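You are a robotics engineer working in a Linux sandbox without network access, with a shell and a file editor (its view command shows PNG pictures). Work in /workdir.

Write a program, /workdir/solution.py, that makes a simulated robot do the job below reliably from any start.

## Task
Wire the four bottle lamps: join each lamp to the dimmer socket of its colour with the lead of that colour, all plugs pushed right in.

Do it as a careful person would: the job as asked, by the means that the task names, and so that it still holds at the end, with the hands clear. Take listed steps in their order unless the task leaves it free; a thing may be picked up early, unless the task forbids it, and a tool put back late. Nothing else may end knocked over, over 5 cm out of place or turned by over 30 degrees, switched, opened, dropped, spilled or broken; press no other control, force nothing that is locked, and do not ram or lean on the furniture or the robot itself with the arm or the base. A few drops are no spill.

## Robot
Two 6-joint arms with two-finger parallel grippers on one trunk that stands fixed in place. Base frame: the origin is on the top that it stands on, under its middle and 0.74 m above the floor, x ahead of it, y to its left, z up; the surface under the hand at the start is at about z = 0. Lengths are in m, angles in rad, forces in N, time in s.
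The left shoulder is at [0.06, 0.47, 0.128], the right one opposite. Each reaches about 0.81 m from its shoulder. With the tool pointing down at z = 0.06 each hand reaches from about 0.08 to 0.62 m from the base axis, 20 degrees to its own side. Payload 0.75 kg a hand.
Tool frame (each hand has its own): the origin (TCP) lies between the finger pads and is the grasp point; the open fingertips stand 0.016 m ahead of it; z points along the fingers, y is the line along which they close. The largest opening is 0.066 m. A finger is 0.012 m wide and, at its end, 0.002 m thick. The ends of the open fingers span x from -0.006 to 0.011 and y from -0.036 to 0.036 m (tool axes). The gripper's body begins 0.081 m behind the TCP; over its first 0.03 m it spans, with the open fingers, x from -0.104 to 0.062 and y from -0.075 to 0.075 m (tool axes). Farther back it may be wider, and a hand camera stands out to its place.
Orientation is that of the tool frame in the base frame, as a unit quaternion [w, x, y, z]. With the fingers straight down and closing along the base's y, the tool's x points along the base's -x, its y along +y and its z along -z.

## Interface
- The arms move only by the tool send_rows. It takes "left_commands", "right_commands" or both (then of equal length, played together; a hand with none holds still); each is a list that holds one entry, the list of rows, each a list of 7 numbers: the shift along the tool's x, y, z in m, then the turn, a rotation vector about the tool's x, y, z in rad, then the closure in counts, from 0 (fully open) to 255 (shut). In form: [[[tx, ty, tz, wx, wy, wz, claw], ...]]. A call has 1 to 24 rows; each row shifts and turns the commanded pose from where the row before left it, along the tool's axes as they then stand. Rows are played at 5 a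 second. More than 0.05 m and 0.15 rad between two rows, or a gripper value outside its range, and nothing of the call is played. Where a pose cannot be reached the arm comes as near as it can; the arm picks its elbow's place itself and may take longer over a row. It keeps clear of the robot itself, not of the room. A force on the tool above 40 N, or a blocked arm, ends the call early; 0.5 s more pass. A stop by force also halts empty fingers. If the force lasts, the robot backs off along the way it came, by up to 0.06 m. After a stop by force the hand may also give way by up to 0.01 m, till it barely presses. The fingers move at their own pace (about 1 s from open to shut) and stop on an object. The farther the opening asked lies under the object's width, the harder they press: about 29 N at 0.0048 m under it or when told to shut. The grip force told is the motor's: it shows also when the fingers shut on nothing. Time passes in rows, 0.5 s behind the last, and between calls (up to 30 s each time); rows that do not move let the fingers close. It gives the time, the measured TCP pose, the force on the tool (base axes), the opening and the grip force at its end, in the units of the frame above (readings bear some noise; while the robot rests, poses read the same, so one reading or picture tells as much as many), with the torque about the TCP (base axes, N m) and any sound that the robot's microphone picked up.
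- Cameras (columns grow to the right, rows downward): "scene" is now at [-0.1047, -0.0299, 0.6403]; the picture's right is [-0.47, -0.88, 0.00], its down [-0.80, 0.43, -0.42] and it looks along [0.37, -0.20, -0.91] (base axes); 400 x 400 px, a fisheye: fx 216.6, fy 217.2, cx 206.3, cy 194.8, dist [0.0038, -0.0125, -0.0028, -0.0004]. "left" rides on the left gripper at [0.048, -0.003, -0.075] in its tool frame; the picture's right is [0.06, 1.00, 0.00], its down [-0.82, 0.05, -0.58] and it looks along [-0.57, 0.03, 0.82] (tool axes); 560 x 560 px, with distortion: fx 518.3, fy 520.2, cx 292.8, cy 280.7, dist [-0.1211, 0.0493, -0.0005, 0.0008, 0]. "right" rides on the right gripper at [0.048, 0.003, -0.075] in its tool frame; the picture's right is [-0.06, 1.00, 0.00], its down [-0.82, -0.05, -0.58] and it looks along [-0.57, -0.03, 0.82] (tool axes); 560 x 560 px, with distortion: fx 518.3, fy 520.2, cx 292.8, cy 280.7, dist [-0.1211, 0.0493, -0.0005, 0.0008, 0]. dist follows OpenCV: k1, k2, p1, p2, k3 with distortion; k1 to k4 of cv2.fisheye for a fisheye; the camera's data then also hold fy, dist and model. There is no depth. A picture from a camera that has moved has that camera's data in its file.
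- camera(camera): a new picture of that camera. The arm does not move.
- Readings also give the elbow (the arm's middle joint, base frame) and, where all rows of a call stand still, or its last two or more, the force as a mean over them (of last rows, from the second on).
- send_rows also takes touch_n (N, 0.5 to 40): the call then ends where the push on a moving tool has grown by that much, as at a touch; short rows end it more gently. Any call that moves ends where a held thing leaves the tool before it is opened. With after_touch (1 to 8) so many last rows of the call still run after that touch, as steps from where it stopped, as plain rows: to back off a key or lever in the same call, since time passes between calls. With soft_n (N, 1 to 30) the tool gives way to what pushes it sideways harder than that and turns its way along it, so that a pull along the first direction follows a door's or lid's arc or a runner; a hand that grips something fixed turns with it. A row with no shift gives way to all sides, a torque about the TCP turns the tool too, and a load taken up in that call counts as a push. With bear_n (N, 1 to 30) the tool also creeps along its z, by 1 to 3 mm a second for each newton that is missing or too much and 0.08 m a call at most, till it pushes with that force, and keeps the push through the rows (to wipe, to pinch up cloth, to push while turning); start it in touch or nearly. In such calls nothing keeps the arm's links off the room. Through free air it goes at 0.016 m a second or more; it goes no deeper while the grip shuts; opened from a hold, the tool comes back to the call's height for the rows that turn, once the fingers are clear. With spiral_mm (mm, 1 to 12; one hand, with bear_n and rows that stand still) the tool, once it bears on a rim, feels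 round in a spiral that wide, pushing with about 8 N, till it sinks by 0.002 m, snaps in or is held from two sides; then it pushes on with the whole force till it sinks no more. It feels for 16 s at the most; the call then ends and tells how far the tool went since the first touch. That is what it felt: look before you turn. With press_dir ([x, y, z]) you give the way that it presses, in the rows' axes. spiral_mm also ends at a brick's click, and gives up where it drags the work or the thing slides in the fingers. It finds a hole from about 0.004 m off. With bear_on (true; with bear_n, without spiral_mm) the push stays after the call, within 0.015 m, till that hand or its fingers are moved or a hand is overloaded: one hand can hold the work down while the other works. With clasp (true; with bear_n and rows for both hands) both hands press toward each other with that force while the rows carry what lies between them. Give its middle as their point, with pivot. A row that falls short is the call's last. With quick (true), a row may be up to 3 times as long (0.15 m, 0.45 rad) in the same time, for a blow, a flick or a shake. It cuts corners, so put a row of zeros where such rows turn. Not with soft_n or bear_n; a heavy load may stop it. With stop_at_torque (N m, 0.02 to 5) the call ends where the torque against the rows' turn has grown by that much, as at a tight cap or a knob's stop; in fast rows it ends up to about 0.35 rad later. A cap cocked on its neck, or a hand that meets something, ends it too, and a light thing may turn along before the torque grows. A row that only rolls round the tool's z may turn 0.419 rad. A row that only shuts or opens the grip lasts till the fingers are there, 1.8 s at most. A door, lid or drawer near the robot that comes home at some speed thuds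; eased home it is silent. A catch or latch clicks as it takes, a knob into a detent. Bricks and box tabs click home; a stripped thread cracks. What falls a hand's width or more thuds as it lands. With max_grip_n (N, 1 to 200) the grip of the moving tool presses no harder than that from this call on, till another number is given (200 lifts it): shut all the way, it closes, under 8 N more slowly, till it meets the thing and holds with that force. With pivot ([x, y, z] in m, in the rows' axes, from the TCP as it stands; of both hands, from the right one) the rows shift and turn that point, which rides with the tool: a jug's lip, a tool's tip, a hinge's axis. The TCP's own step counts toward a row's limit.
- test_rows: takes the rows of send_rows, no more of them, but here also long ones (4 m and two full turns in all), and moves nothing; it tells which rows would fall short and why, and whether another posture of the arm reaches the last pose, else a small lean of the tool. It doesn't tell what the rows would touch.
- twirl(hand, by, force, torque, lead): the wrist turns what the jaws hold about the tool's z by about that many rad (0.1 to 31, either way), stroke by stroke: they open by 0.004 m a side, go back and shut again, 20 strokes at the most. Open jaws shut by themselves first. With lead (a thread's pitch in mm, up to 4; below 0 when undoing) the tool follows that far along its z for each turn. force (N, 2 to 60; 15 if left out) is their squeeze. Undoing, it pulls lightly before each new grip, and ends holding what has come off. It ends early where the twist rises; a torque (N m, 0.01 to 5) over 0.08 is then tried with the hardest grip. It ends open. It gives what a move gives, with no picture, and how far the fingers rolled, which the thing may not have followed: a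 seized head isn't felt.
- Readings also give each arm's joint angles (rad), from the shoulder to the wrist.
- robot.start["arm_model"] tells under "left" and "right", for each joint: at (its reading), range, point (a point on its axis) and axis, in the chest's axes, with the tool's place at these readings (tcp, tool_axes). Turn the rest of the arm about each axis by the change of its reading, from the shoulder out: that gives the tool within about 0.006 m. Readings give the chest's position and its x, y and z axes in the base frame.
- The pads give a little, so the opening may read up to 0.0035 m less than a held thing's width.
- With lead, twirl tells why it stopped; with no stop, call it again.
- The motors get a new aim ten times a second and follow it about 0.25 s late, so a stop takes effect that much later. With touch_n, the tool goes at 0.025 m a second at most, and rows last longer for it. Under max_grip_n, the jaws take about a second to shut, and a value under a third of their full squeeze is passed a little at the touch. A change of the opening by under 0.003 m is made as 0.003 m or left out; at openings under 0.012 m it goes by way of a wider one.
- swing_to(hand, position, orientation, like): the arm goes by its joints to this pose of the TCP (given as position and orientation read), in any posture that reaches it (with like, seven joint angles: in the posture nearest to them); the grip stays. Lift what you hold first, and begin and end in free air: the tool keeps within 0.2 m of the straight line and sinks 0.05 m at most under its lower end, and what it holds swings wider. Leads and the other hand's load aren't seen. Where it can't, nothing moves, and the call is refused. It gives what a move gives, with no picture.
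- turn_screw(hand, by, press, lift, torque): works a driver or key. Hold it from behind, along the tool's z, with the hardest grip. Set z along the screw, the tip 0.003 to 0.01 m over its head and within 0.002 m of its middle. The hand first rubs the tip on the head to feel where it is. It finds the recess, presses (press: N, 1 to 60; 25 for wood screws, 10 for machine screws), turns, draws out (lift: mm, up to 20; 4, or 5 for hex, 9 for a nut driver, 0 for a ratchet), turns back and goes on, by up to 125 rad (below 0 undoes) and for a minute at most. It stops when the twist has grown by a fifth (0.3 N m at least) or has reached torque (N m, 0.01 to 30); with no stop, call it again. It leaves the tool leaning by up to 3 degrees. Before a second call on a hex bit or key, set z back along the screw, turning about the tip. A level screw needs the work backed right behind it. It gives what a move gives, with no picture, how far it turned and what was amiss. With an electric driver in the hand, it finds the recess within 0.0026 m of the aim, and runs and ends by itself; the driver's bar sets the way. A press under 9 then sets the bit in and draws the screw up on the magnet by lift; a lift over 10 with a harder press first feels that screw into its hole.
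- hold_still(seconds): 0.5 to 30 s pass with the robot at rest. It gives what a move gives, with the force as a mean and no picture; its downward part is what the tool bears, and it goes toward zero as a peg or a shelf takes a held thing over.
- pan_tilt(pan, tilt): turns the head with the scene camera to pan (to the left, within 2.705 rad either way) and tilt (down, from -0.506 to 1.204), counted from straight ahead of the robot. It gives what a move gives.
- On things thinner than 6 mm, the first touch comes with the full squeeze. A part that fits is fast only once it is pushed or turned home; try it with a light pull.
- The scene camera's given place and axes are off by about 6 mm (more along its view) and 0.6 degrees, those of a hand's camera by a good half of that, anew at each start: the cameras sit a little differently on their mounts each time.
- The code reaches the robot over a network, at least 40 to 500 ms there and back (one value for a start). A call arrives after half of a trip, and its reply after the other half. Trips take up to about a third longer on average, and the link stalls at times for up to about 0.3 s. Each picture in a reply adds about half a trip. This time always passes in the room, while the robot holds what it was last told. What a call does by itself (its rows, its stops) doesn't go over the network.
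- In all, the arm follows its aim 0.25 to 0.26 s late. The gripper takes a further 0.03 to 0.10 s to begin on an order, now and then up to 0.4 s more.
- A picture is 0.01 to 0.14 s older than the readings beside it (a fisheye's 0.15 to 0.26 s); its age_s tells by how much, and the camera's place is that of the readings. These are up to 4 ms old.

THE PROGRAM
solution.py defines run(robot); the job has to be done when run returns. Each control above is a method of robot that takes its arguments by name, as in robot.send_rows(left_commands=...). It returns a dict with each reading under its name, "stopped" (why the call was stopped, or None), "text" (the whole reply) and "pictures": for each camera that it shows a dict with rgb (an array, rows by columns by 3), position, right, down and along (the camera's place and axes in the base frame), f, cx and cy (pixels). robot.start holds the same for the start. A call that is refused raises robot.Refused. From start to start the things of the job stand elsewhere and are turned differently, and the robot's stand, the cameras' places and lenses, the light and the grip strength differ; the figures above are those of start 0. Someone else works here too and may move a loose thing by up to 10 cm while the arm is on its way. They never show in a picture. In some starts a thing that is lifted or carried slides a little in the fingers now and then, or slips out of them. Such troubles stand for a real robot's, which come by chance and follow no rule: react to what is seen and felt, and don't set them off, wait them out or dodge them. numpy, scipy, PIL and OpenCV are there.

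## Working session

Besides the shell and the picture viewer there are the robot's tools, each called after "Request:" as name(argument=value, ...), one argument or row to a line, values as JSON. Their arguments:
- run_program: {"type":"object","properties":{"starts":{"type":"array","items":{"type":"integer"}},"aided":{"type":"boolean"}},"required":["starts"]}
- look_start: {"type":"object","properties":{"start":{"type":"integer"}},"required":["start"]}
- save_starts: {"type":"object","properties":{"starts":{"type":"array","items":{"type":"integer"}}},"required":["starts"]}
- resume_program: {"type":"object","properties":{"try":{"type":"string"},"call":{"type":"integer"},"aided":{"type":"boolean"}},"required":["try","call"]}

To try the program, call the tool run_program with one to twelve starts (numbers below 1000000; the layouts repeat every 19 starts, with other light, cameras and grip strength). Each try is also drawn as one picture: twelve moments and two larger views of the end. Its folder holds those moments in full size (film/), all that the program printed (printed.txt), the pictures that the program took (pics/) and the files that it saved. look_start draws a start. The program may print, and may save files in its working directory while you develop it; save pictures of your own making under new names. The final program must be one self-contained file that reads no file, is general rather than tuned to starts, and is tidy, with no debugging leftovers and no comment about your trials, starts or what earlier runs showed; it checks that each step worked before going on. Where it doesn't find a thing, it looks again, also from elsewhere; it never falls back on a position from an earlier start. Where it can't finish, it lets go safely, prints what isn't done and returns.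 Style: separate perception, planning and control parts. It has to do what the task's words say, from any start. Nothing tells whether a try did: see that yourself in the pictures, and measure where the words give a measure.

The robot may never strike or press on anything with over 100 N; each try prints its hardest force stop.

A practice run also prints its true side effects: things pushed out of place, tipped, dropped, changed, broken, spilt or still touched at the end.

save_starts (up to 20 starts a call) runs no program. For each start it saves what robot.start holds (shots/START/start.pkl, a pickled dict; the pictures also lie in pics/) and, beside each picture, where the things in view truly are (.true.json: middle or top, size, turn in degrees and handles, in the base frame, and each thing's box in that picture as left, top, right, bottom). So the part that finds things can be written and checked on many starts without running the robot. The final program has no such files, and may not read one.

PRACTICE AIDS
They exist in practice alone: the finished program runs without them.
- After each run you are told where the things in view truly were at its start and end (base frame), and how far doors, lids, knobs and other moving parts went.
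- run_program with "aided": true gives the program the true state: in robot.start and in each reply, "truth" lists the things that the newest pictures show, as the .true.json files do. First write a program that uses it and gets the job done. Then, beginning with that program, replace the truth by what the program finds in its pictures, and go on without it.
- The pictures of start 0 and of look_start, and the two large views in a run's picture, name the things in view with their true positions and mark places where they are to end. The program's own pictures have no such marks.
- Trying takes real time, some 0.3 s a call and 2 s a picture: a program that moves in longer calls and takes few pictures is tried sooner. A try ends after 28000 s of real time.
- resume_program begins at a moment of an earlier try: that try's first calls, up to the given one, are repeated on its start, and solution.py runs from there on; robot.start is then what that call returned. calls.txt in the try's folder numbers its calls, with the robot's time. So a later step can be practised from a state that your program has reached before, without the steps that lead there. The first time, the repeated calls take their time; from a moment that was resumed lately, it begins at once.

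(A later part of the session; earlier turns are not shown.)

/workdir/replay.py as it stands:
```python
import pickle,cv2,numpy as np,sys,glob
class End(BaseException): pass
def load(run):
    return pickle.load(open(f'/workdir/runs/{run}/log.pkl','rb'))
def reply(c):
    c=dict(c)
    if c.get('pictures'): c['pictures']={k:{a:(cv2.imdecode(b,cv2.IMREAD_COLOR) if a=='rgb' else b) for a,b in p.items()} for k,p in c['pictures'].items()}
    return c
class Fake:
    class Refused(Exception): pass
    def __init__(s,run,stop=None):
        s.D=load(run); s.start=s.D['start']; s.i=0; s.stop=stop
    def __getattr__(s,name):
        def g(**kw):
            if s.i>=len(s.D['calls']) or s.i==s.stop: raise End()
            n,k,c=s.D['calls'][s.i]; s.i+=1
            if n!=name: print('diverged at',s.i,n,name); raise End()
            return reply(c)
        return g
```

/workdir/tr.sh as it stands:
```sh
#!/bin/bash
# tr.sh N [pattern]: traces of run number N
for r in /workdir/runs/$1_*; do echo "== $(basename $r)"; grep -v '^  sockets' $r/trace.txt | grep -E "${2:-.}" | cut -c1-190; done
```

Request:
run_program(
  starts=[13,14,15,16,17,18],
  aided=true,
)

```text
start 13: the program ran to its end; ended at 726 s after 528 calls; force stops 0; side effects: none; picture: runs/015_start13/film.png
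truly, at the start (base frame, m): pink lead middle [0.245, 0.032, 0.003]; yellow lead middle [0.244, -0.109, 0.004]; blue lead middle [0.245, -0.106, 0.005]; green lead middle [0.216, -0.282, 0.003]; sorter base middle [0.315, 0.44, 0.051], turned -90.0 degrees; coin sorter leaflet middle [0.584, 0.44, 0.133], turned -90.0 degrees; pink coin tube middle [0.208, 0.44, 0.035], turned 90.0 degrees; purple coin tube middle [0.208, 0.494, 0.035], turned 90.0 degrees; green coin tube middle [0.208, 0.548, 0.035], turned 90.0 degrees; blue coin tube middle [0.208, 0.386, 0.035], turned 90.0 degrees; tube holder middle [0.208, 0.44, 0.007], turned -90.0 degrees; yellow coin tube middle [0.208, 0.332, 0.035], turned 90.0 degrees; bottle-top hopper middle [0.235, 0.225, 0.028], turned 90.0 degrees
truly, at the end (base frame, m): pink lead middle [0.315, -0.039, 0.02]; pink plug middle [0.407, -0.142, 0.033], turned -90.0 degrees; yellow lead middle [0.305, -0.064, 0.016]; yellow plug middle [0.406, -0.025, 0.032], turned -90.0 degrees; yellow plug middle [0.407, -0.106, 0.032], turned -90.0 degrees; blue lead middle [0.305, -0.248, 0.017]; blue plug middle [0.407, -0.214, 0.032], turned -90.0 degrees; blue plug middle [0.407, -0.295, 0.032], turned -90.0 degrees; green lead middle [0.315, -0.281, 0.018]; green plug middle [0.407, -0.178, 0.032], turned -90.0 degrees; sorter base middle [0.315, 0.44, 0.051], turned -90.0 degrees; coin sorter leaflet middle [0.584, 0.44, 0.133], turned -90.0 degrees; pink coin tube middle [0.208, 0.44, 0.035], turned 90.0 degrees; purple coin tube middle [0.208, 0.494, 0.035], turned 90.0 degrees; green coin tube middle [0.208, 0.548, 0.035], turned 90.0 degrees; blue coin tube middle [0.208, 0.386, 0.035], turned 90.0 degrees
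All four lamps are wired to the dimmer.

start 14: the program ran to its end; ended at 583 s after 524 calls; force stops 0; side effects: none; picture: runs/015_start14/film.png
truly, at the start (base frame, m): pink lead middle [0.167, -0.109, 0.005]; yellow lead middle [0.276, -0.072, 0.003]; blue lead middle [0.202, -0.213, 0.004]; blue plug middle [0.311, -0.213, 0.006], turned -118.0 degrees; blue plug middle [0.278, -0.304, 0.006], turned -114.0 degrees; green lead middle [0.256, -0.411, 0.003]; green plug middle [0.354, -0.353, 0.006], turned -84.0 degrees; green plug middle [0.363, -0.449, 0.006], turned -84.0 degrees; coin sorter leaflet middle [0.584, 0.39, 0.133], turned -90.0 degrees; sorter base middle [0.315, 0.39, 0.051], turned -90.0 degrees; green coin tube middle [0.208, 0.498, 0.035], turned 90.0 degrees; purple coin tube middle [0.208, 0.444, 0.035], turned 90.0 degrees; pink coin tube middle [0.208, 0.39, 0.035], turned 90.0 degrees; tube holder middle [0.208, 0.39, 0.007], turned -90.0 degrees; blue coin tube middle [0.208, 0.336, 0.035], turned 90.0 degrees; yellow coin tube middle [0.208, 0.282, 0.035], turned 90.0 degrees
truly, at the end (base frame, m): pink lead middle [0.326, -0.113, 0.022]; pink plug middle [0.407, -0.192, 0.032], turned -89.0 degrees; yellow lead middle [0.318, -0.071, 0.017]; yellow plug middle [0.406, -0.074, 0.032], turned -93.0 degrees; yellow plug middle [0.406, -0.155, 0.032], turned -93.0 degrees; blue lead middle [0.318, -0.266, 0.016]; blue plug middle [0.405, -0.264, 0.032], turned -91.0 degrees; blue plug middle [0.406, -0.345, 0.032], turned -91.0 degrees; green lead middle [0.315, -0.332, 0.019]; green plug middle [0.407, -0.228, 0.032], turned -91.0 degrees; coin sorter leaflet middle [0.584, 0.39, 0.133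], turned -90.0 degrees; sorter base middle [0.315, 0.39, 0.051], turned -90.0 degrees; green coin tube middle [0.208, 0.498, 0.035], turned 90.0 degrees; purple coin tube middle [0.208, 0.444, 0.035], turned 90.0 degrees; pink coin tube middle [0.208, 0.39, 0.035], turned 90.0 degrees; tube holder middle [0.208, 0.39, 0.007], turned -90.0 degrees
setback: the pink plug does not show between the fingers
All four lamps are wired to the dimmer.

start 15: the program ran to its end; ended at 621 s after 469 calls; force stops 0; side effects: none; picture: runs/015_start15/film.png
truly, at the start (base frame, m): pink lead middle [0.269, -0.005, 0.003]; yellow lead middle [0.204, -0.255, 0.004]; yellow plug middle [0.307, -0.271, 0.006], turned -68.0 degrees; blue lead middle [0.255, -0.259, 0.003]; blue plug middle [0.366, -0.237, 0.006], turned -107.0 degrees; blue plug middle [0.341, -0.338, 0.006], turned -106.0 degrees; green lead middle [0.239, -0.506, 0.003]; green plug middle [0.307, -0.414, 0.006], turned -62.0 degrees; green plug middle [0.352, -0.499, 0.006], turned -62.0 degrees; coin sorter leaflet middle [0.584, 0.39, 0.133], turned -90.0 degrees; sorter base middle [0.315, 0.39, 0.051], turned -90.0 degrees; green coin tube middle [0.208, 0.498, 0.035], turned 90.0 degrees; purple coin tube middle [0.208, 0.444, 0.035], turned 90.0 degrees; pink coin tube middle [0.208, 0.39, 0.035], turned 90.0 degrees; tube holder middle [0.208, 0.39, 0.007], turned -90.0 degrees; blue coin tube middle [0.208, 0.336, 0.035], turned 90.0 degrees
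truly, at the end (base frame, m): pink lead middle [0.316, -0.09, 0.015]; pink plug middle [0.407, -0.192, 0.032], turned -90.0 degrees; yellow lead middle [0.304, -0.114, 0.017]; yellow plug middle [0.407, -0.075, 0.032], turned -90.0 degrees; yellow plug middle [0.406, -0.156, 0.032], turned -90.0 degrees; blue lead middle [0.305, -0.305, 0.017]; blue plug middle [0.407, -0.264, 0.032], turned -90.0 degrees; blue plug middle [0.407, -0.345, 0.032], turned -90.0 degrees; green lead middle [0.314, -0.331, 0.022]; green plug middle [0.407, -0.228, 0.032], turned -90.0 degrees; coin sorter leaflet middle [0.584, 0.39, 0.133], turned -90.0 degrees; sorter base middle [0.315, 0.39, 0.051], turned -90.0 degrees; green coin tube middle [0.208, 0.498, 0.035], turned 90.0 degrees; purple coin tube middle [0.208, 0.444, 0.035], turned 90.0 degrees; pink coin tube middle [0.208, 0.39, 0.035], turned 90.0 degrees; tube holder middle [0.208, 0.39, 0.007], turned -90.0 degrees
All four lamps are wired to the dimmer.

start 16: the program ran to its end; ended at 804 s after 688 calls; force stops 0; side effects: none; picture: runs/015_start16/film.png
truly, at the start (base frame, m): pink lead middle [0.287, -0.025, 0.003]; yellow lead middle [0.199, -0.185, 0.003]; yellow plug middle [0.311, -0.17, 0.006], turned -108.0 degrees; yellow plug middle [0.282, -0.262, 0.006], turned -108.0 degrees; blue lead middle [0.275, -0.369, 0.003]; blue plug middle [0.379, -0.323, 0.006], turned -91.0 degrees; blue plug middle [0.378, -0.419, 0.006], turned -91.0 degrees; green lead middle [0.249, -0.317, 0.004]; green plug middle [0.359, -0.279, 0.006], turned -98.0 degrees; green plug middle [0.346, -0.374, 0.006], turned -98.0 degrees; sorter base middle [0.315, 0.39, 0.051], turned -90.0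 degrees; coin sorter leaflet middle [0.584, 0.39, 0.133], turned -90.0 degrees; green coin tube middle [0.208, 0.498, 0.035], turned 90.0 degrees; purple coin tube middle [0.208, 0.444, 0.035], turned 90.0 degrees; pink coin tube middle [0.208, 0.39, 0.035], turned 90.0 degrees; tube holder middle [0.208, 0.39, 0.007], turned -90.0 degrees
truly, at the end (base frame, m): pink lead middle [0.316, -0.088, 0.016]; pink plug middle [0.407, -0.192, 0.032], turned -90.0 degrees; yellow lead middle [0.322, -0.144, 0.041]; yellow plug middle [0.405, -0.075, 0.032], turned -88.0 degrees; yellow plug middle [0.407, -0.156, 0.032], turned -90.0 degrees; blue lead middle [0.305, -0.309, 0.016]; blue plug middle [0.407, -0.264, 0.033], turned -90.0 degrees; blue plug middle [0.406, -0.345, 0.032], turned -88.0 degrees; green lead middle [0.315, -0.333, 0.022]; green plug middle [0.407, -0.228, 0.032], turned -90.0 degrees; green plug middle [0.407, -0.435, 0.033], turned -90.0 degrees; sorter base middle [0.315, 0.39, 0.051], turned -90.0 degrees; coin sorter leaflet middle [0.584, 0.39, 0.133], turned -90.0 degrees; green coin tube middle [0.208, 0.498, 0.035], turned 90.0 degrees; purple coin tube middle [0.208, 0.444, 0.035], turned 90.0 degrees; pink coin tube middle [0.208, 0.39, 0.035], turned 90.0 degrees
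setback: a pose is out of the arm's reach
All four lamps are wired to the dimmer.

start 17: the program ran to its end; ended at 629 s after 551 calls; force stops 0; side effects: none; picture: runs/015_start17/film.png
truly, at the start (base frame, m): pink lead middle [0.232, -0.04, 0.003]; yellow lead middle [0.263, -0.192, 0.003]; yellow plug middle [0.376, -0.192, 0.006], turned -115.0 degrees; yellow plug middle [0.337, -0.28, 0.006], turned -113.0 degrees; blue lead middle [0.194, -0.277, 0.004]; blue plug middle [0.3, -0.321, 0.006], turned -88.0 degrees; green lead middle [0.27, -0.492, 0.003]; green plug middle [0.347, -0.408, 0.006], turned -68.0 degrees; green plug middle [0.384, -0.497, 0.006], turned -68.0 degrees; sorter base middle [0.315, 0.39, 0.051], turned -90.0 degrees; coin sorter leaflet middle [0.584, 0.39, 0.133], turned -90.0 degrees; green coin tube middle [0.208, 0.498, 0.035], turned 90.0 degrees; purple coin tube middle [0.208, 0.444, 0.035], turned 90.0 degrees; pink coin tube middle [0.208, 0.39, 0.035], turned 90.0 degrees; tube holder middle [0.208, 0.39, 0.007], turned -90.0 degrees; blue coin tube middle [0.208, 0.336, 0.035], turned 90.0 degrees
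truly, at the end (base frame, m): pink lead middle [0.315, -0.089, 0.02]; pink plug middle [0.407, -0.192, 0.032], turned -90.0 degrees; yellow lead middle [0.305, -0.115, 0.016]; yellow plug middle [0.407, -0.075, 0.032], turned -90.0 degrees; yellow plug middle [0.407, -0.156, 0.032], turned -90.0 degrees; blue lead middle [0.306, -0.313, 0.015]; blue plug middle [0.407, -0.264, 0.033], turned -90.0 degrees; blue plug middle [0.407, -0.345, 0.032], turned -90.0 degrees; green lead middle [0.315, -0.331, 0.02]; green plug middle [0.407, -0.228, 0.032], turned -89.0 degrees; sorter base middle [0.315, 0.39, 0.051], turned -90.0 degrees; coin sorter leaflet middle [0.584, 0.39, 0.133], turned -90.0 degrees; green coin tube middle [0.208, 0.498, 0.035], turned 90.0 degrees; purple coin tube middle [0.208, 0.444, 0.035], turned 90.0 degrees; pink coin tube middle [0.208, 0.39, 0.035], turned 90.0 degrees; tube holder middle [0.208, 0.39, 0.007], turned -90.0 degrees
All four lamps are wired to the dimmer.

start 18: the program ran to its end; ended at 608 s after 486 calls; force stops 0; side effects: none; picture: runs/015_start18/film.png
truly, at the start (base frame, m): pink lead middle [0.297, 0.12, 0.003]; yellow lead middle [0.269, -0.099, 0.003]; blue lead middle [0.221, -0.325, 0.003]; blue plug middle [0.295, -0.238, 0.006], turned -65.0 degrees; blue plug middle [0.335, -0.326, 0.006], turned -65.0 degrees; green lead middle [0.266, -0.457, 0.003]; green plug middle [0.376, -0.429, 0.006], turned -101.0 degrees; green plug middle [0.358, -0.523, 0.006], turned -101.0 degrees; coin sorter leaflet middle [0.584, 0.39, 0.133], turned -90.0 degrees; sorter base middle [0.315, 0.39, 0.051], turned -90.0 degrees; green coin tube middle [0.208, 0.498, 0.035], turned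 90.0 degrees; purple coin tube middle [0.208, 0.444, 0.035], turned 90.0 degrees; pink coin tube middle [0.208, 0.39, 0.035], turned 90.0 degrees; tube holder middle [0.208, 0.39, 0.007], turned -90.0 degrees; blue coin tube middle [0.208, 0.336, 0.035], turned 90.0 degrees; yellow coin tube middle [0.208, 0.282, 0.035], turned 90.0 degrees
truly, at the end (base frame, m): pink lead middle [0.314, -0.089, 0.02]; pink plug middle [0.406, -0.192, 0.032], turned -90.0 degrees; yellow lead middle [0.305, -0.116, 0.016]; yellow plug middle [0.407, -0.075, 0.032], turned -90.0 degrees; yellow plug middle [0.407, -0.156, 0.032], turned -90.0 degrees; blue lead middle [0.305, -0.3, 0.017]; blue plug middle [0.407, -0.264, 0.033], turned -91.0 degrees; blue plug middle [0.407, -0.345, 0.032], turned -90.0 degrees; green lead middle [0.315, -0.331, 0.02]; green plug middle [0.406, -0.228, 0.032], turned -89.0 degrees; coin sorter leaflet middle [0.584, 0.39, 0.133], turned -90.0 degrees; sorter base middle [0.315, 0.39, 0.051], turned -90.0 degrees; green coin tube middle [0.208, 0.498, 0.035], turned 90.0 degrees; purple coin tube middle [0.208, 0.444, 0.035], turned 90.0 degrees; pink coin tube middle [0.208, 0.39, 0.035], turned 90.0 degrees; tube holder middle [0.208, 0.39, 0.007], turned -90.0 degrees
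All four lamps are wired to the dimmer.
```

```bash
cd /workdir && ./tr.sh 015 'MOVE|setback|gave|FAIL|DRAW|None|NO STEP|cpu|not done|Error|ARM|sockets 8'
```

```text
== 015_start13
  STEP green dimmer MOVE run 0.11 open 13 tilt 30 flip 1 cost 0.12 turn 0 [ 0.  -2.5] [ 219.1 -236.1] -> [ 131.4 -315.9]
  STEP yellow dimmer MOVE run 0.14 open 18 tilt 15 flip 0 cost 0.00 turn 0 [0. 0.] [ 268.  -170.4] -> [214.7 -78.6]
  STEP yellow dimmer MOVE run 0.06 open 18 tilt 15 flip 0 cost 0.00 turn 0 [0. 0.] [ 272.1 -152.4] -> [ 256.3 -109.6]
[526] sockets 8 g:0.2 b:-0.2 b:0.1 p:0.4 y:0.2 g:0.4 y:-0.4 p:0.4 []
cpu 71 s; sounds []
== 015_start14
  STEP pink lamp MOVE run 0.11 open 12 tilt 0 flip 0 cost 0.24 turn 0 [0.  2.8] [ 223.1 -123.8] -> [ 165.6 -100. ]
  STEP green dimmer MOVE run 0.05 open 18 tilt 15 flip 0 cost 0.00 turn 0 [0. 0.] [ 298.8 -354.7] -> [ 272.4 -297.5]
  [448] held None
  [450] held None
[450] setback: the pink plug does not show between the fingers
[522] sockets 8 g:-0.2 b:0.6 p:0.6 g:0.1 b:1.6 y:0.1 y:-0.2 p:0.3 []
cpu 70 s; sounds []
== 015_start15
  STEP yellow lamp MOVE run 0.04 open 12 tilt 15 flip 0 cost 0.20 turn 0 [0.  2.8] [ 258.5 -205.7] -> [ 307.3 -150.3]
[467] sockets 8 g:0.0 b:0.4 p:-0.1 y:-0.0 g:-0.4 b:0.1 y:0.3 p:-0.2 []
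cpu 55 s; sounds []
== 015_start16
  STEP green lamp MOVE run 0.09 open 13 tilt 0 flip 0 cost 0.14 turn 0 [0.  2.5] [ 263.9 -373.2] -> [ 242.6 -503.8]
  STEP pink dimmer MOVE run 0.18 open 18 tilt 15 flip 1 cost 0.00 turn 0 [0. 0.] [248.4 -67.6] -> [191.4 -20.4]
  STEP pink dimmer MOVE run 0.08 open 18 tilt 15 flip 0 cost 0.00 turn 0 [0. 0.] [280.7 -61.1] -> [ 283.3 -121.3]
  STEP pink dimmer MOVE run 0.08 open 18 tilt 15 flip 1 cost 0.00 turn 0 [0. 0.] [265.3 -77.2] -> [ 285.6 -121.4]
  [381] held None
  [442] push FAIL roll 0 [-1.7 -0.4  0.3] -> [12.9  1.2  1.7] 5 6 13 21 24 28 30
[496] setback: a pose is out of the arm's reach
  STEP green lamp MOVE run 0.10 open 25 tilt 15 flip 1 cost 0.30 turn 24 [0. 0.] [ 239.9 -455.1] -> [ 343.8 -540.8]
  STEP green dimmer MOVE run 0.14 open 18 tilt 15 flip 0 cost 0.00 turn 0 [0. 0.] [ 255.6 -488.8] -> [ 322.8 -606.8]
[686] sockets 8 g:-2.5 b:0.2 p:0.1 y:-0.8 g:-0.3 b:-1.4 p:-0.7 y:1.1 []
cpu 97 s; sounds []
== 015_start17
  STEP pink dimmer MOVE run 0.14 open 18 tilt 30 flip 1 cost 0.02 turn 0 [0. 0.] [195.5 -83.8] -> [132.2  33.1]
  STEP blue dimmer MOVE run 0.10 open 18 tilt 15 flip 0 cost 0.00 turn 0 [0. 0.] [ 232.4 -154.8] -> [ 257.3 -302.7]
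  STEP blue dimmer MOVE run 0.09 open 18 tilt 15 flip 0 cost 0.00 turn 0 [0. 0.] [ 245.4 -281.4] -> [ 259.9 -370.4]
[549] sockets 8 g:-0.7 b:-0.9 b:-0.6 p:0.4 y:-0.8 g:-0.1 y:0.2 p:-0.7 []
cpu 74 s; sounds []
== 015_start18
  STEP pink lamp MOVE run 0.19 open 25 tilt 30 flip 0 cost 0.32 turn 24 [0. 0.] [267.1 147. ] -> [198.8  25.9]
  STEP blue dimmer MOVE run 0.04 open 18 tilt 15 flip 0 cost 0.00 turn 0 [0. 0.] [ 271. -263.] -> [ 304.3 -309. ]
[484] sockets 8 g:-0.7 b:-0.4 p:1.9 y:-0.2 g:0.1 b:-0.4 p:-0.2 y:-0.4 []
cpu 61 s; sounds []
```

View /workdir/runs/015_start16/film.png

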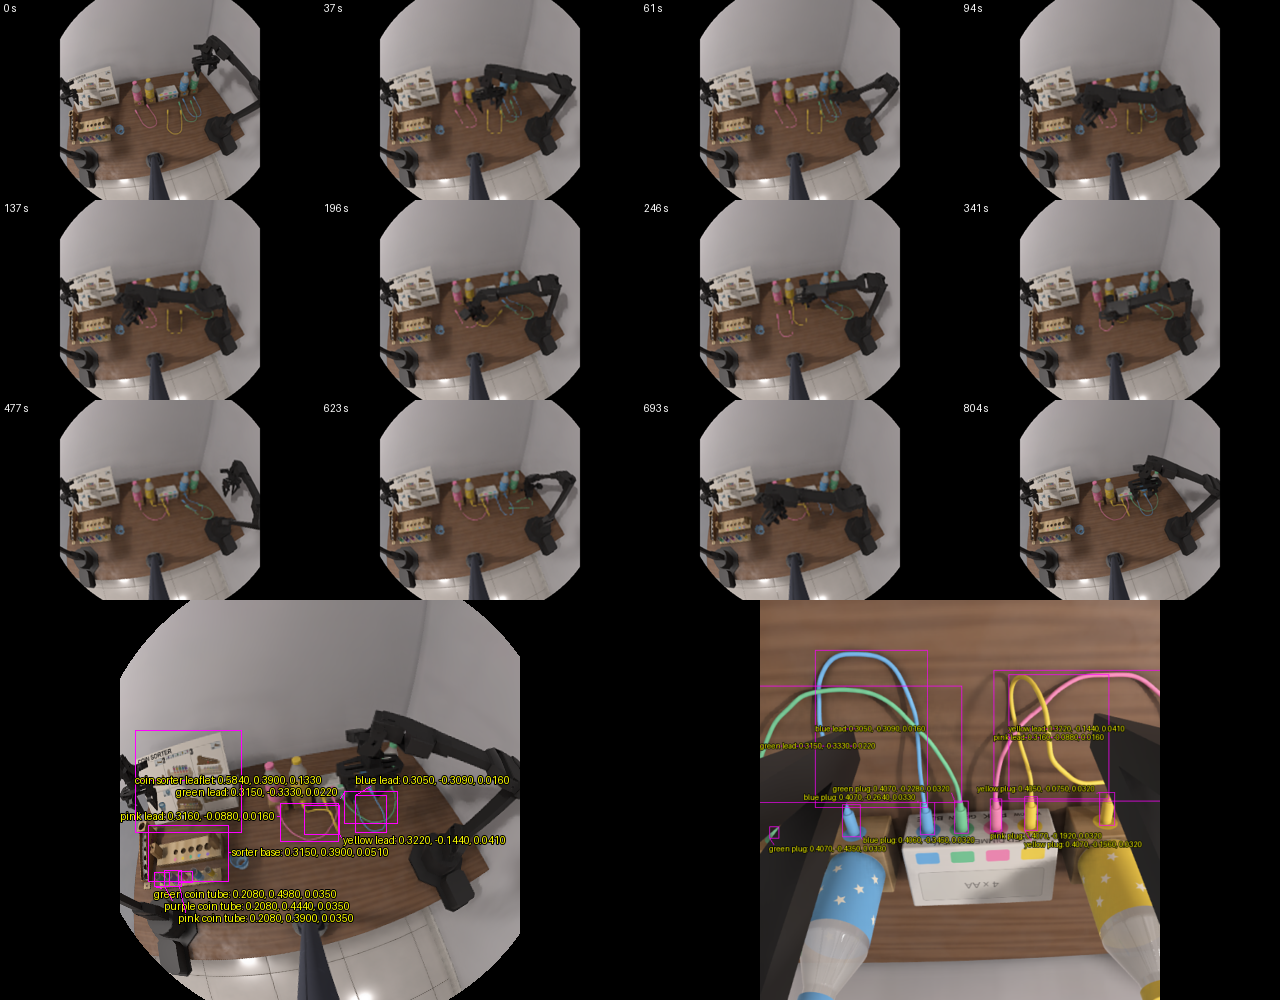

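```bash
cd /workdir && grep -v "^  sockets" runs/015_start16/trace.txt | cut -c1-170 | sed -n 2,200p | grep -v refind; sed -n '/^\[43[0-9]\] sockets/,/^\[46/p' runs/015_start14/trace.txt | cut -c1-170; cat maps.py
```

```text
[47] sockets 0  []
[47] ends pd(417,-56,15) pl(392,37,15) yd(293,-273,-19) yl(325,-182,-19) gl(352,-387,-10) gd(369,-293,-10) bl(383,-432,-2) bd(388,-337,-3) under:
  STEP blue lamp plug run 0.00 open 30 tilt 40 flip 0 cost 0.10 turn -12 [-2.  0.] [ 383.3 -432.4]
  [56] took w 10.7 f 27 fz 8 miss [-0.4 -0.7 -0.5]
  [61] held [ 0.7 -0.2  0.1] [-1.1 -0.1] q0.83
  [71] push OK roll 0 [-1.8 -0.6  0.3] -> [11.   0.5  1.5] 7 9 15 18 16
[92] sockets 1 b:-0.9 []
[92] ends pd(417,-56,16) pl(392,37,15) yd(293,-273,-19) yl(325,-182,-19) gl(352,-387,-9) gd(369,-293,-10) bd(381,-333,-18) under: gl
  STEP green lamp MOVE run 0.09 open 13 tilt 0 flip 0 cost 0.14 turn 0 [0.  2.5] [ 263.9 -373.2] -> [ 242.6 -503.8]
  [100] took w 2.6 f 27 fz 15 miss [ 0.  -0.6  0.3]
[123] sockets 1 b:-0.8 []
[123] ends pd(417,-56,15) pl(392,37,15) yd(293,-273,-19) yl(325,-182,-19) gl(302,-442,50) gd(324,-336,32) bd(380,-332,22) under:
  STEP yellow lamp plug run 0.00 open 26 tilt 40 flip 0 cost 0.00 turn 0 [-2.  0.] [ 324.7 -182.2]
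  [132] took w 10.4 f 27 fz -0 miss [-1.4  0.8 -0.6]
  [138] held [ 1.2 -0.1 -0.2] [-1.5 -0.4] q0.77
  [149] push OK roll 0 [-1.9  0.9  0.6] -> [11.9 -0.2 -0. ] 4 8 10 18 14 20
[170] sockets 2 b:-0.1 y:-0.4 []
[170] ends pd(417,-56,15) pl(393,37,15) yd(297,-272,-55) gl(302,-442,50) gd(324,-336,32) bd(380,-332,22) under:
  STEP pink dimmer MOVE run 0.18 open 18 tilt 15 flip 1 cost 0.00 turn 0 [0. 0.] [248.4 -67.6] -> [191.4 -20.4]
  [179] took w 2.6 f 27 fz 0 miss [ 1.  -0.1 -0.9]
[202] sockets 2 b:-0.4 y:-0.4 []
[202] ends pd(359,-60,-5) pl(350,33,-4) yd(297,-272,-56) gl(302,-442,50) gd(324,-337,32) bd(380,-332,22) under:
  STEP yellow dimmer plug run 0.00 open 26 tilt 40 flip 0 cost 0.00 turn 0 [-2.  0.] [ 296.9 -271.6]
  [210] took w 10.4 f 27 fz 10 miss [-0.6  0.7 -0.5]
  [216] held [-0.4 -0.2  0.2] [-0.9 -0.8] q0.81
  [227] push OK roll 0 [-2.  -0.2  0.6] -> [11.2  0.   0.1] 5 8 12 15 21 20
[248] sockets 3 b:-0.9 y:-0.8 y:0.1 []
[248] ends pd(358,-59,-5) pl(350,33,-5) gl(302,-442,50) gd(324,-337,31) bd(380,-332,22) under:
  STEP pink lamp plug run 0.00 open 26 tilt 40 flip 0 cost 0.00 turn 0 [-2.  0.] [350.3  32.6]
  [257] took w 10.4 f 27 fz 5 miss [ 1.5 -0.7 -0.7]
  [262] held [ 0.1 -0.1  0.3] [-1.4  0.4] q0.79
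  [273] push OK roll 0 [-1.3  0.7  0.9] -> [11.4 -0.4  0.4] 5 9 9 15 19 20
[294] sockets 4 b:-0.4 y:-0.8 p:-0.7 y:-0.1 []
[294] ends pd(360,-63,3) gl(302,-442,50) gd(324,-336,31) bd(380,-332,22) under: pd
  STEP pink dimmer MOVE run 0.08 open 18 tilt 15 flip 0 cost 0.00 turn 0 [0. 0.] [280.7 -61.1] -> [ 283.3 -121.3]
  [303] took w 3.0 f 26 fz 7 miss [-0.5 -0.6 -0.5]
[326] sockets 4 b:-0.1 y:-0.8 p:-0.7 y:-0.1 []
[326] ends pd(344,-79,5) gl(303,-442,51) gd(325,-337,31) bd(380,-332,22) under: pd
  STEP pink dimmer MOVE run 0.08 open 18 tilt 15 flip 1 cost 0.00 turn 0 [0. 0.] [265.3 -77.2] -> [ 285.6 -121.4]
  [338] took w 3.0 f 27 fz 6 miss [ 0.4 -0.3 -0.6]
[361] sockets 4 b:-0.1 y:-0.3 p:-0.2 y:-0.1 []
[361] ends pd(346,-77,7) gl(304,-441,47) gd(325,-336,31) bd(380,-332,22) under: pd
  STEP pink dimmer plug run 0.00 open 20 tilt 40 flip 0 cost 0.70 turn 0 [-2.   2.8] [346.3 -77.5]
  [373] took w 10.7 f 27 fz 0 miss [ 0.3 -0.9 -0.7]
  [379] held [ 2.6 -0.1 -0.1] [-1.5  0.6] q0.58
  [381] held None
  [392] push OK roll 0 [-2.3  0.4  0.1] -> [12.   0.2  0.1] 5 6 10 17 15
[413] sockets 5 b:0.1 p:-0.1 y:-0.7 p:-0.7 y:0.6 []
[413] ends gl(302,-442,51) gd(324,-337,31) bd(380,-332,22) under:
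  STEP blue dimmer plug run 0.00 open 33 tilt 40 flip 0 cost 0.42 turn -24 [-7.  0.] [ 379.6 -331.9]
  [422] took w 10.7 f 27 fz 0 miss [-0.1  1.1 -0.5]
  [427] held [ 2.2 -0.4  0.2] [-2.   2.5] q0.69
  [429] held [ 4.5 -0.1 -0.4] [-1.6  0.8] q0.71
  [442] push FAIL roll 0 [-1.7 -0.4  0.3] -> [12.9  1.2  1.7] 5 6 13 21 24 28 30
  [448] held [-4.4 -0.1 -0.2] [ 4.6 -1.4] q0.79
  [450] held [-4.  -0.1 -0.4] [ 4.2 -1.4] q0.79
  [461] push OK roll 0 [-2.4 -0.2 -0.1] -> [12.3  0.   0.8] 5 7 11 16 15
[482] sockets 6 b:-0.4 p:-0.1 y:-0.7 b:-1.4 p:-0.6 y:0.7 []
[482] ends gl(283,-366,65) gd(318,-335,17) under:
  STEP green lamp plug run 0.00 open 26 tilt 40 flip 0 cost 0.00 turn 0 [-2.  0.] [ 282.6 -365.5]
  [490] took w 10.7 f 27 fz 3 miss [-0.2 -0.  -0.5]
  [496] held [-0.1 -0.1 -0.7] [6.2 0.2] q0.81
[496] setback: a pose is out of the arm's reach
[521] sockets 6 b:-0.1 p:-0.6 y:-0.7 b:-1.9 p:-0.7 y:0.9 []
[521] ends gl(283,-366,71) gd(318,-334,18) under: gl
  STEP green lamp MOVE run 0.10 open 25 tilt 15 flip 1 cost 0.30 turn 24 [0. 0.] [ 239.9 -455.1] -> [ 343.8 -540.8]
  [531] took w 3.0 f 27 fz 13 miss [ 0.2 -1.  -0.5]
[554] sockets 6 b:0.4 p:-0.1 y:-0.7 b:-1.4 p:-0.7 y:0.9 []
[554] ends gl(345,-437,93) gd(301,-356,74) under: gd
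  STEP green dimmer MOVE run 0.14 open 18 tilt 15 flip 0 cost 0.00 turn 0 [0. 0.] [ 255.6 -488.8] -> [ 322.8 -606.8]
  [563] took w 3.0 f 27 fz 4 miss [ 0.2 -0.6 -0.4]
[586] sockets 6 b:-0.1 p:-0.1 y:-0.5 b:-1.4 p:-0.2 y:0.9 []
[586] ends gl(352,-483,114) gd(328,-466,83) under:
  STEP green dimmer plug run 0.00 open 24 tilt 40 flip 0 cost 0.69 turn -12 [3.6 2.7] [ 327.7 -466.1]
  [597] took w 10.4 f 27 fz 0 miss [-0.9  1.8 -1.3]
  [603] held [-2.3 -0.1  0.4] [ 0.5 -0.4] q0.75
  [605] held [-2.2 -0.1  0.4] [ 0.4 -0.4] q0.73
  [617] push OK roll 0 [-2.1 -0.2  0.5] -> [11.   0.4  0.2] 5 8 11 14 14 24
[638] sockets 7 b:0.1 p:-0.4 y:-0.7 g:-1.4 b:-1.4 p:-0.2 y:1.1 []
[638] ends gl(365,-458,-39) under:
  STEP green lamp plug run 0.00 open 20 tilt 40 flip 0 cost 0.40 turn 0 [-2.  -2.8] [ 365.3 -457.6]
  [648] took w 10.7 f 27 fz 0 miss [ 0.1  0.8 -0.5]
  [654] held [ 0.2 -0.2 -0.5] [-1.6 -1.2] q0.81
  [665] push OK roll -12 [-1.7 -0.3 -0.3] -> [12.5  0.5  1.5] 5 8 14 19 21 29
[686] sockets 8 g:-2.5 b:0.2 p:0.1 y:-0.8 g:-0.3 b:-1.4 p:-0.7 y:1.1 []
[688] All four lamps are wired to the dimmer.
cpu 97 s; sounds []
[432] sockets 7 g:-0.7 b:0.1 p:0.9 g:0.4 b:1.3 y:0.2 y:-0.7 []
[432] ends pl(261,-85,66) under:
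  STEP pink lamp plug run 0.00 open 28 tilt 40 flip 0 cost 0.69 turn 24 [-5.9 -2.5] [261.1 -85.2]
  [437] refind [-0.3  2.   1.6] dip 2
  [442] took w 10.6 f 34 fz 7 miss [ 1.7  1.1 -0.1]
  [448] held None
  [450] held None
[450] setback: the pink plug does not show between the fingers
[475] sockets 7 g:-0.2 b:-0.1 p:0.6 g:0.1 b:1.6 y:-0.1 y:-0.2 []
[475] ends pl(259,-83,56) under:
  STEP pink lamp plug run 0.00 open 30 tilt 40 flip 0 cost 0.10 turn -12 [-2.  0.] [259.1 -83. ]
  [480] refind [0.  1.6 1.8] dip -1
  [483] took w 10.6 f 33 fz 6 miss [ 2.2 -1.3 -0.3]
  [489] held [ 0.4 -0.1  0.1] [-1.2  1.8] q0.75
  [501] push OK roll 0 [-1.3  1.8  0.5] -> [10.6  0.8 -0.2] 4 8 8 12 18 16 22
[522] sockets 8 g:-0.2 b:0.6 p:0.6 g:0.1 b:1.6 y:0.1 y:-0.2 p:0.3 []
[524] All four lamps are wired to the dimmer.
cpu 70 s; sounds []
import replay,sys,cv2,numpy as np
ims=[]
for run in sys.argv[1:]:
    sel=None
    if ':' in run: run,sel=run.split(':'); sel=eval('slice(%s)'%sel.replace('_',','))
    L=[l for l in replay.load(run)['log'] if l['tag']=='map']
    for l in (L[sel] if sel else L):
        im=cv2.imdecode(l['im'],1)[:,90:-60].copy(); cv2.putText(im,'%s [%d]'%(run,l['n']),(5,335),0,0.6,(255,255,255),1); ims.append(cv2.resize(im,(640,240),interpolation=cv2.INTER_AREA))
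cols=3 if len(ims)>4 else 2
while len(ims)%cols: ims.append(ims[0]*0)
cv2.imwrite('/workdir/view/m.png',np.vstack([np.hstack(ims[i:i+cols]) for i in range(0,len(ims),cols)])[...,::-1])
```

```bash
cd /workdir && python3 maps.py 015_start16 && cp view/m.png view/m1.png; python3 t_pics.py 015_start16:379,427,429,448,496 015_start14:448,450; ls view | head -30; cat t_pics.py
```

```text
004_start0_ba.pkl
004_start15_ba.pkl
004_start4_ba.pkl
m.png
m1.png
m2.png
rights.png
s0.png
scenes.png
import replay,sys,cv2,numpy as np
from core import *
# t_pics.py run:call,call ... [-m]
ims=[]; ms=[]; mask='-m' in sys.argv
for arg in sys.argv[1:]:
    if arg[0]=='-': continue
    run,calls=arg.split(':'); D=replay.load(run)
    for i in map(int,calls.split(',')):
        while D['calls'][i-1][0]!='camera': i-=1
        p=replay.reply(D['calls'][i-1][2])['pictures']['right']; v=View(p,told_pose(p))
        im=p['rgb'].copy(); cv2.putText(im,run+' '+str(i),(5,20),0,0.6,(255,255,255),2); ims.append(im)
        m=np.zeros_like(im)
        for c,rgb in zip(COLOURS,((255,110,170),(240,210,40),(60,200,100),(70,150,255))): m[v.masks[c]]=rgb
        ms.append(m)
if mask: out=np.vstack([np.hstack(ims),np.hstack(ms)])
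else:
    cols=min(len(ims),4 if len(ims)>6 or len(ims)==4 else 3)
    while len(ims)%cols: ims.append(ims[0]*0)
    out=np.vstack([np.hstack(ims[i:i+cols]) for i in range(0,len(ims),cols)])
if out.shape[1]>1700: out=cv2.resize(out,None,fx=1700/out.shape[1],fy=1700/out.shape[1],interpolation=cv2.INTER_AREA)
cv2.imwrite('view/m.png',out[...,::-1])
```

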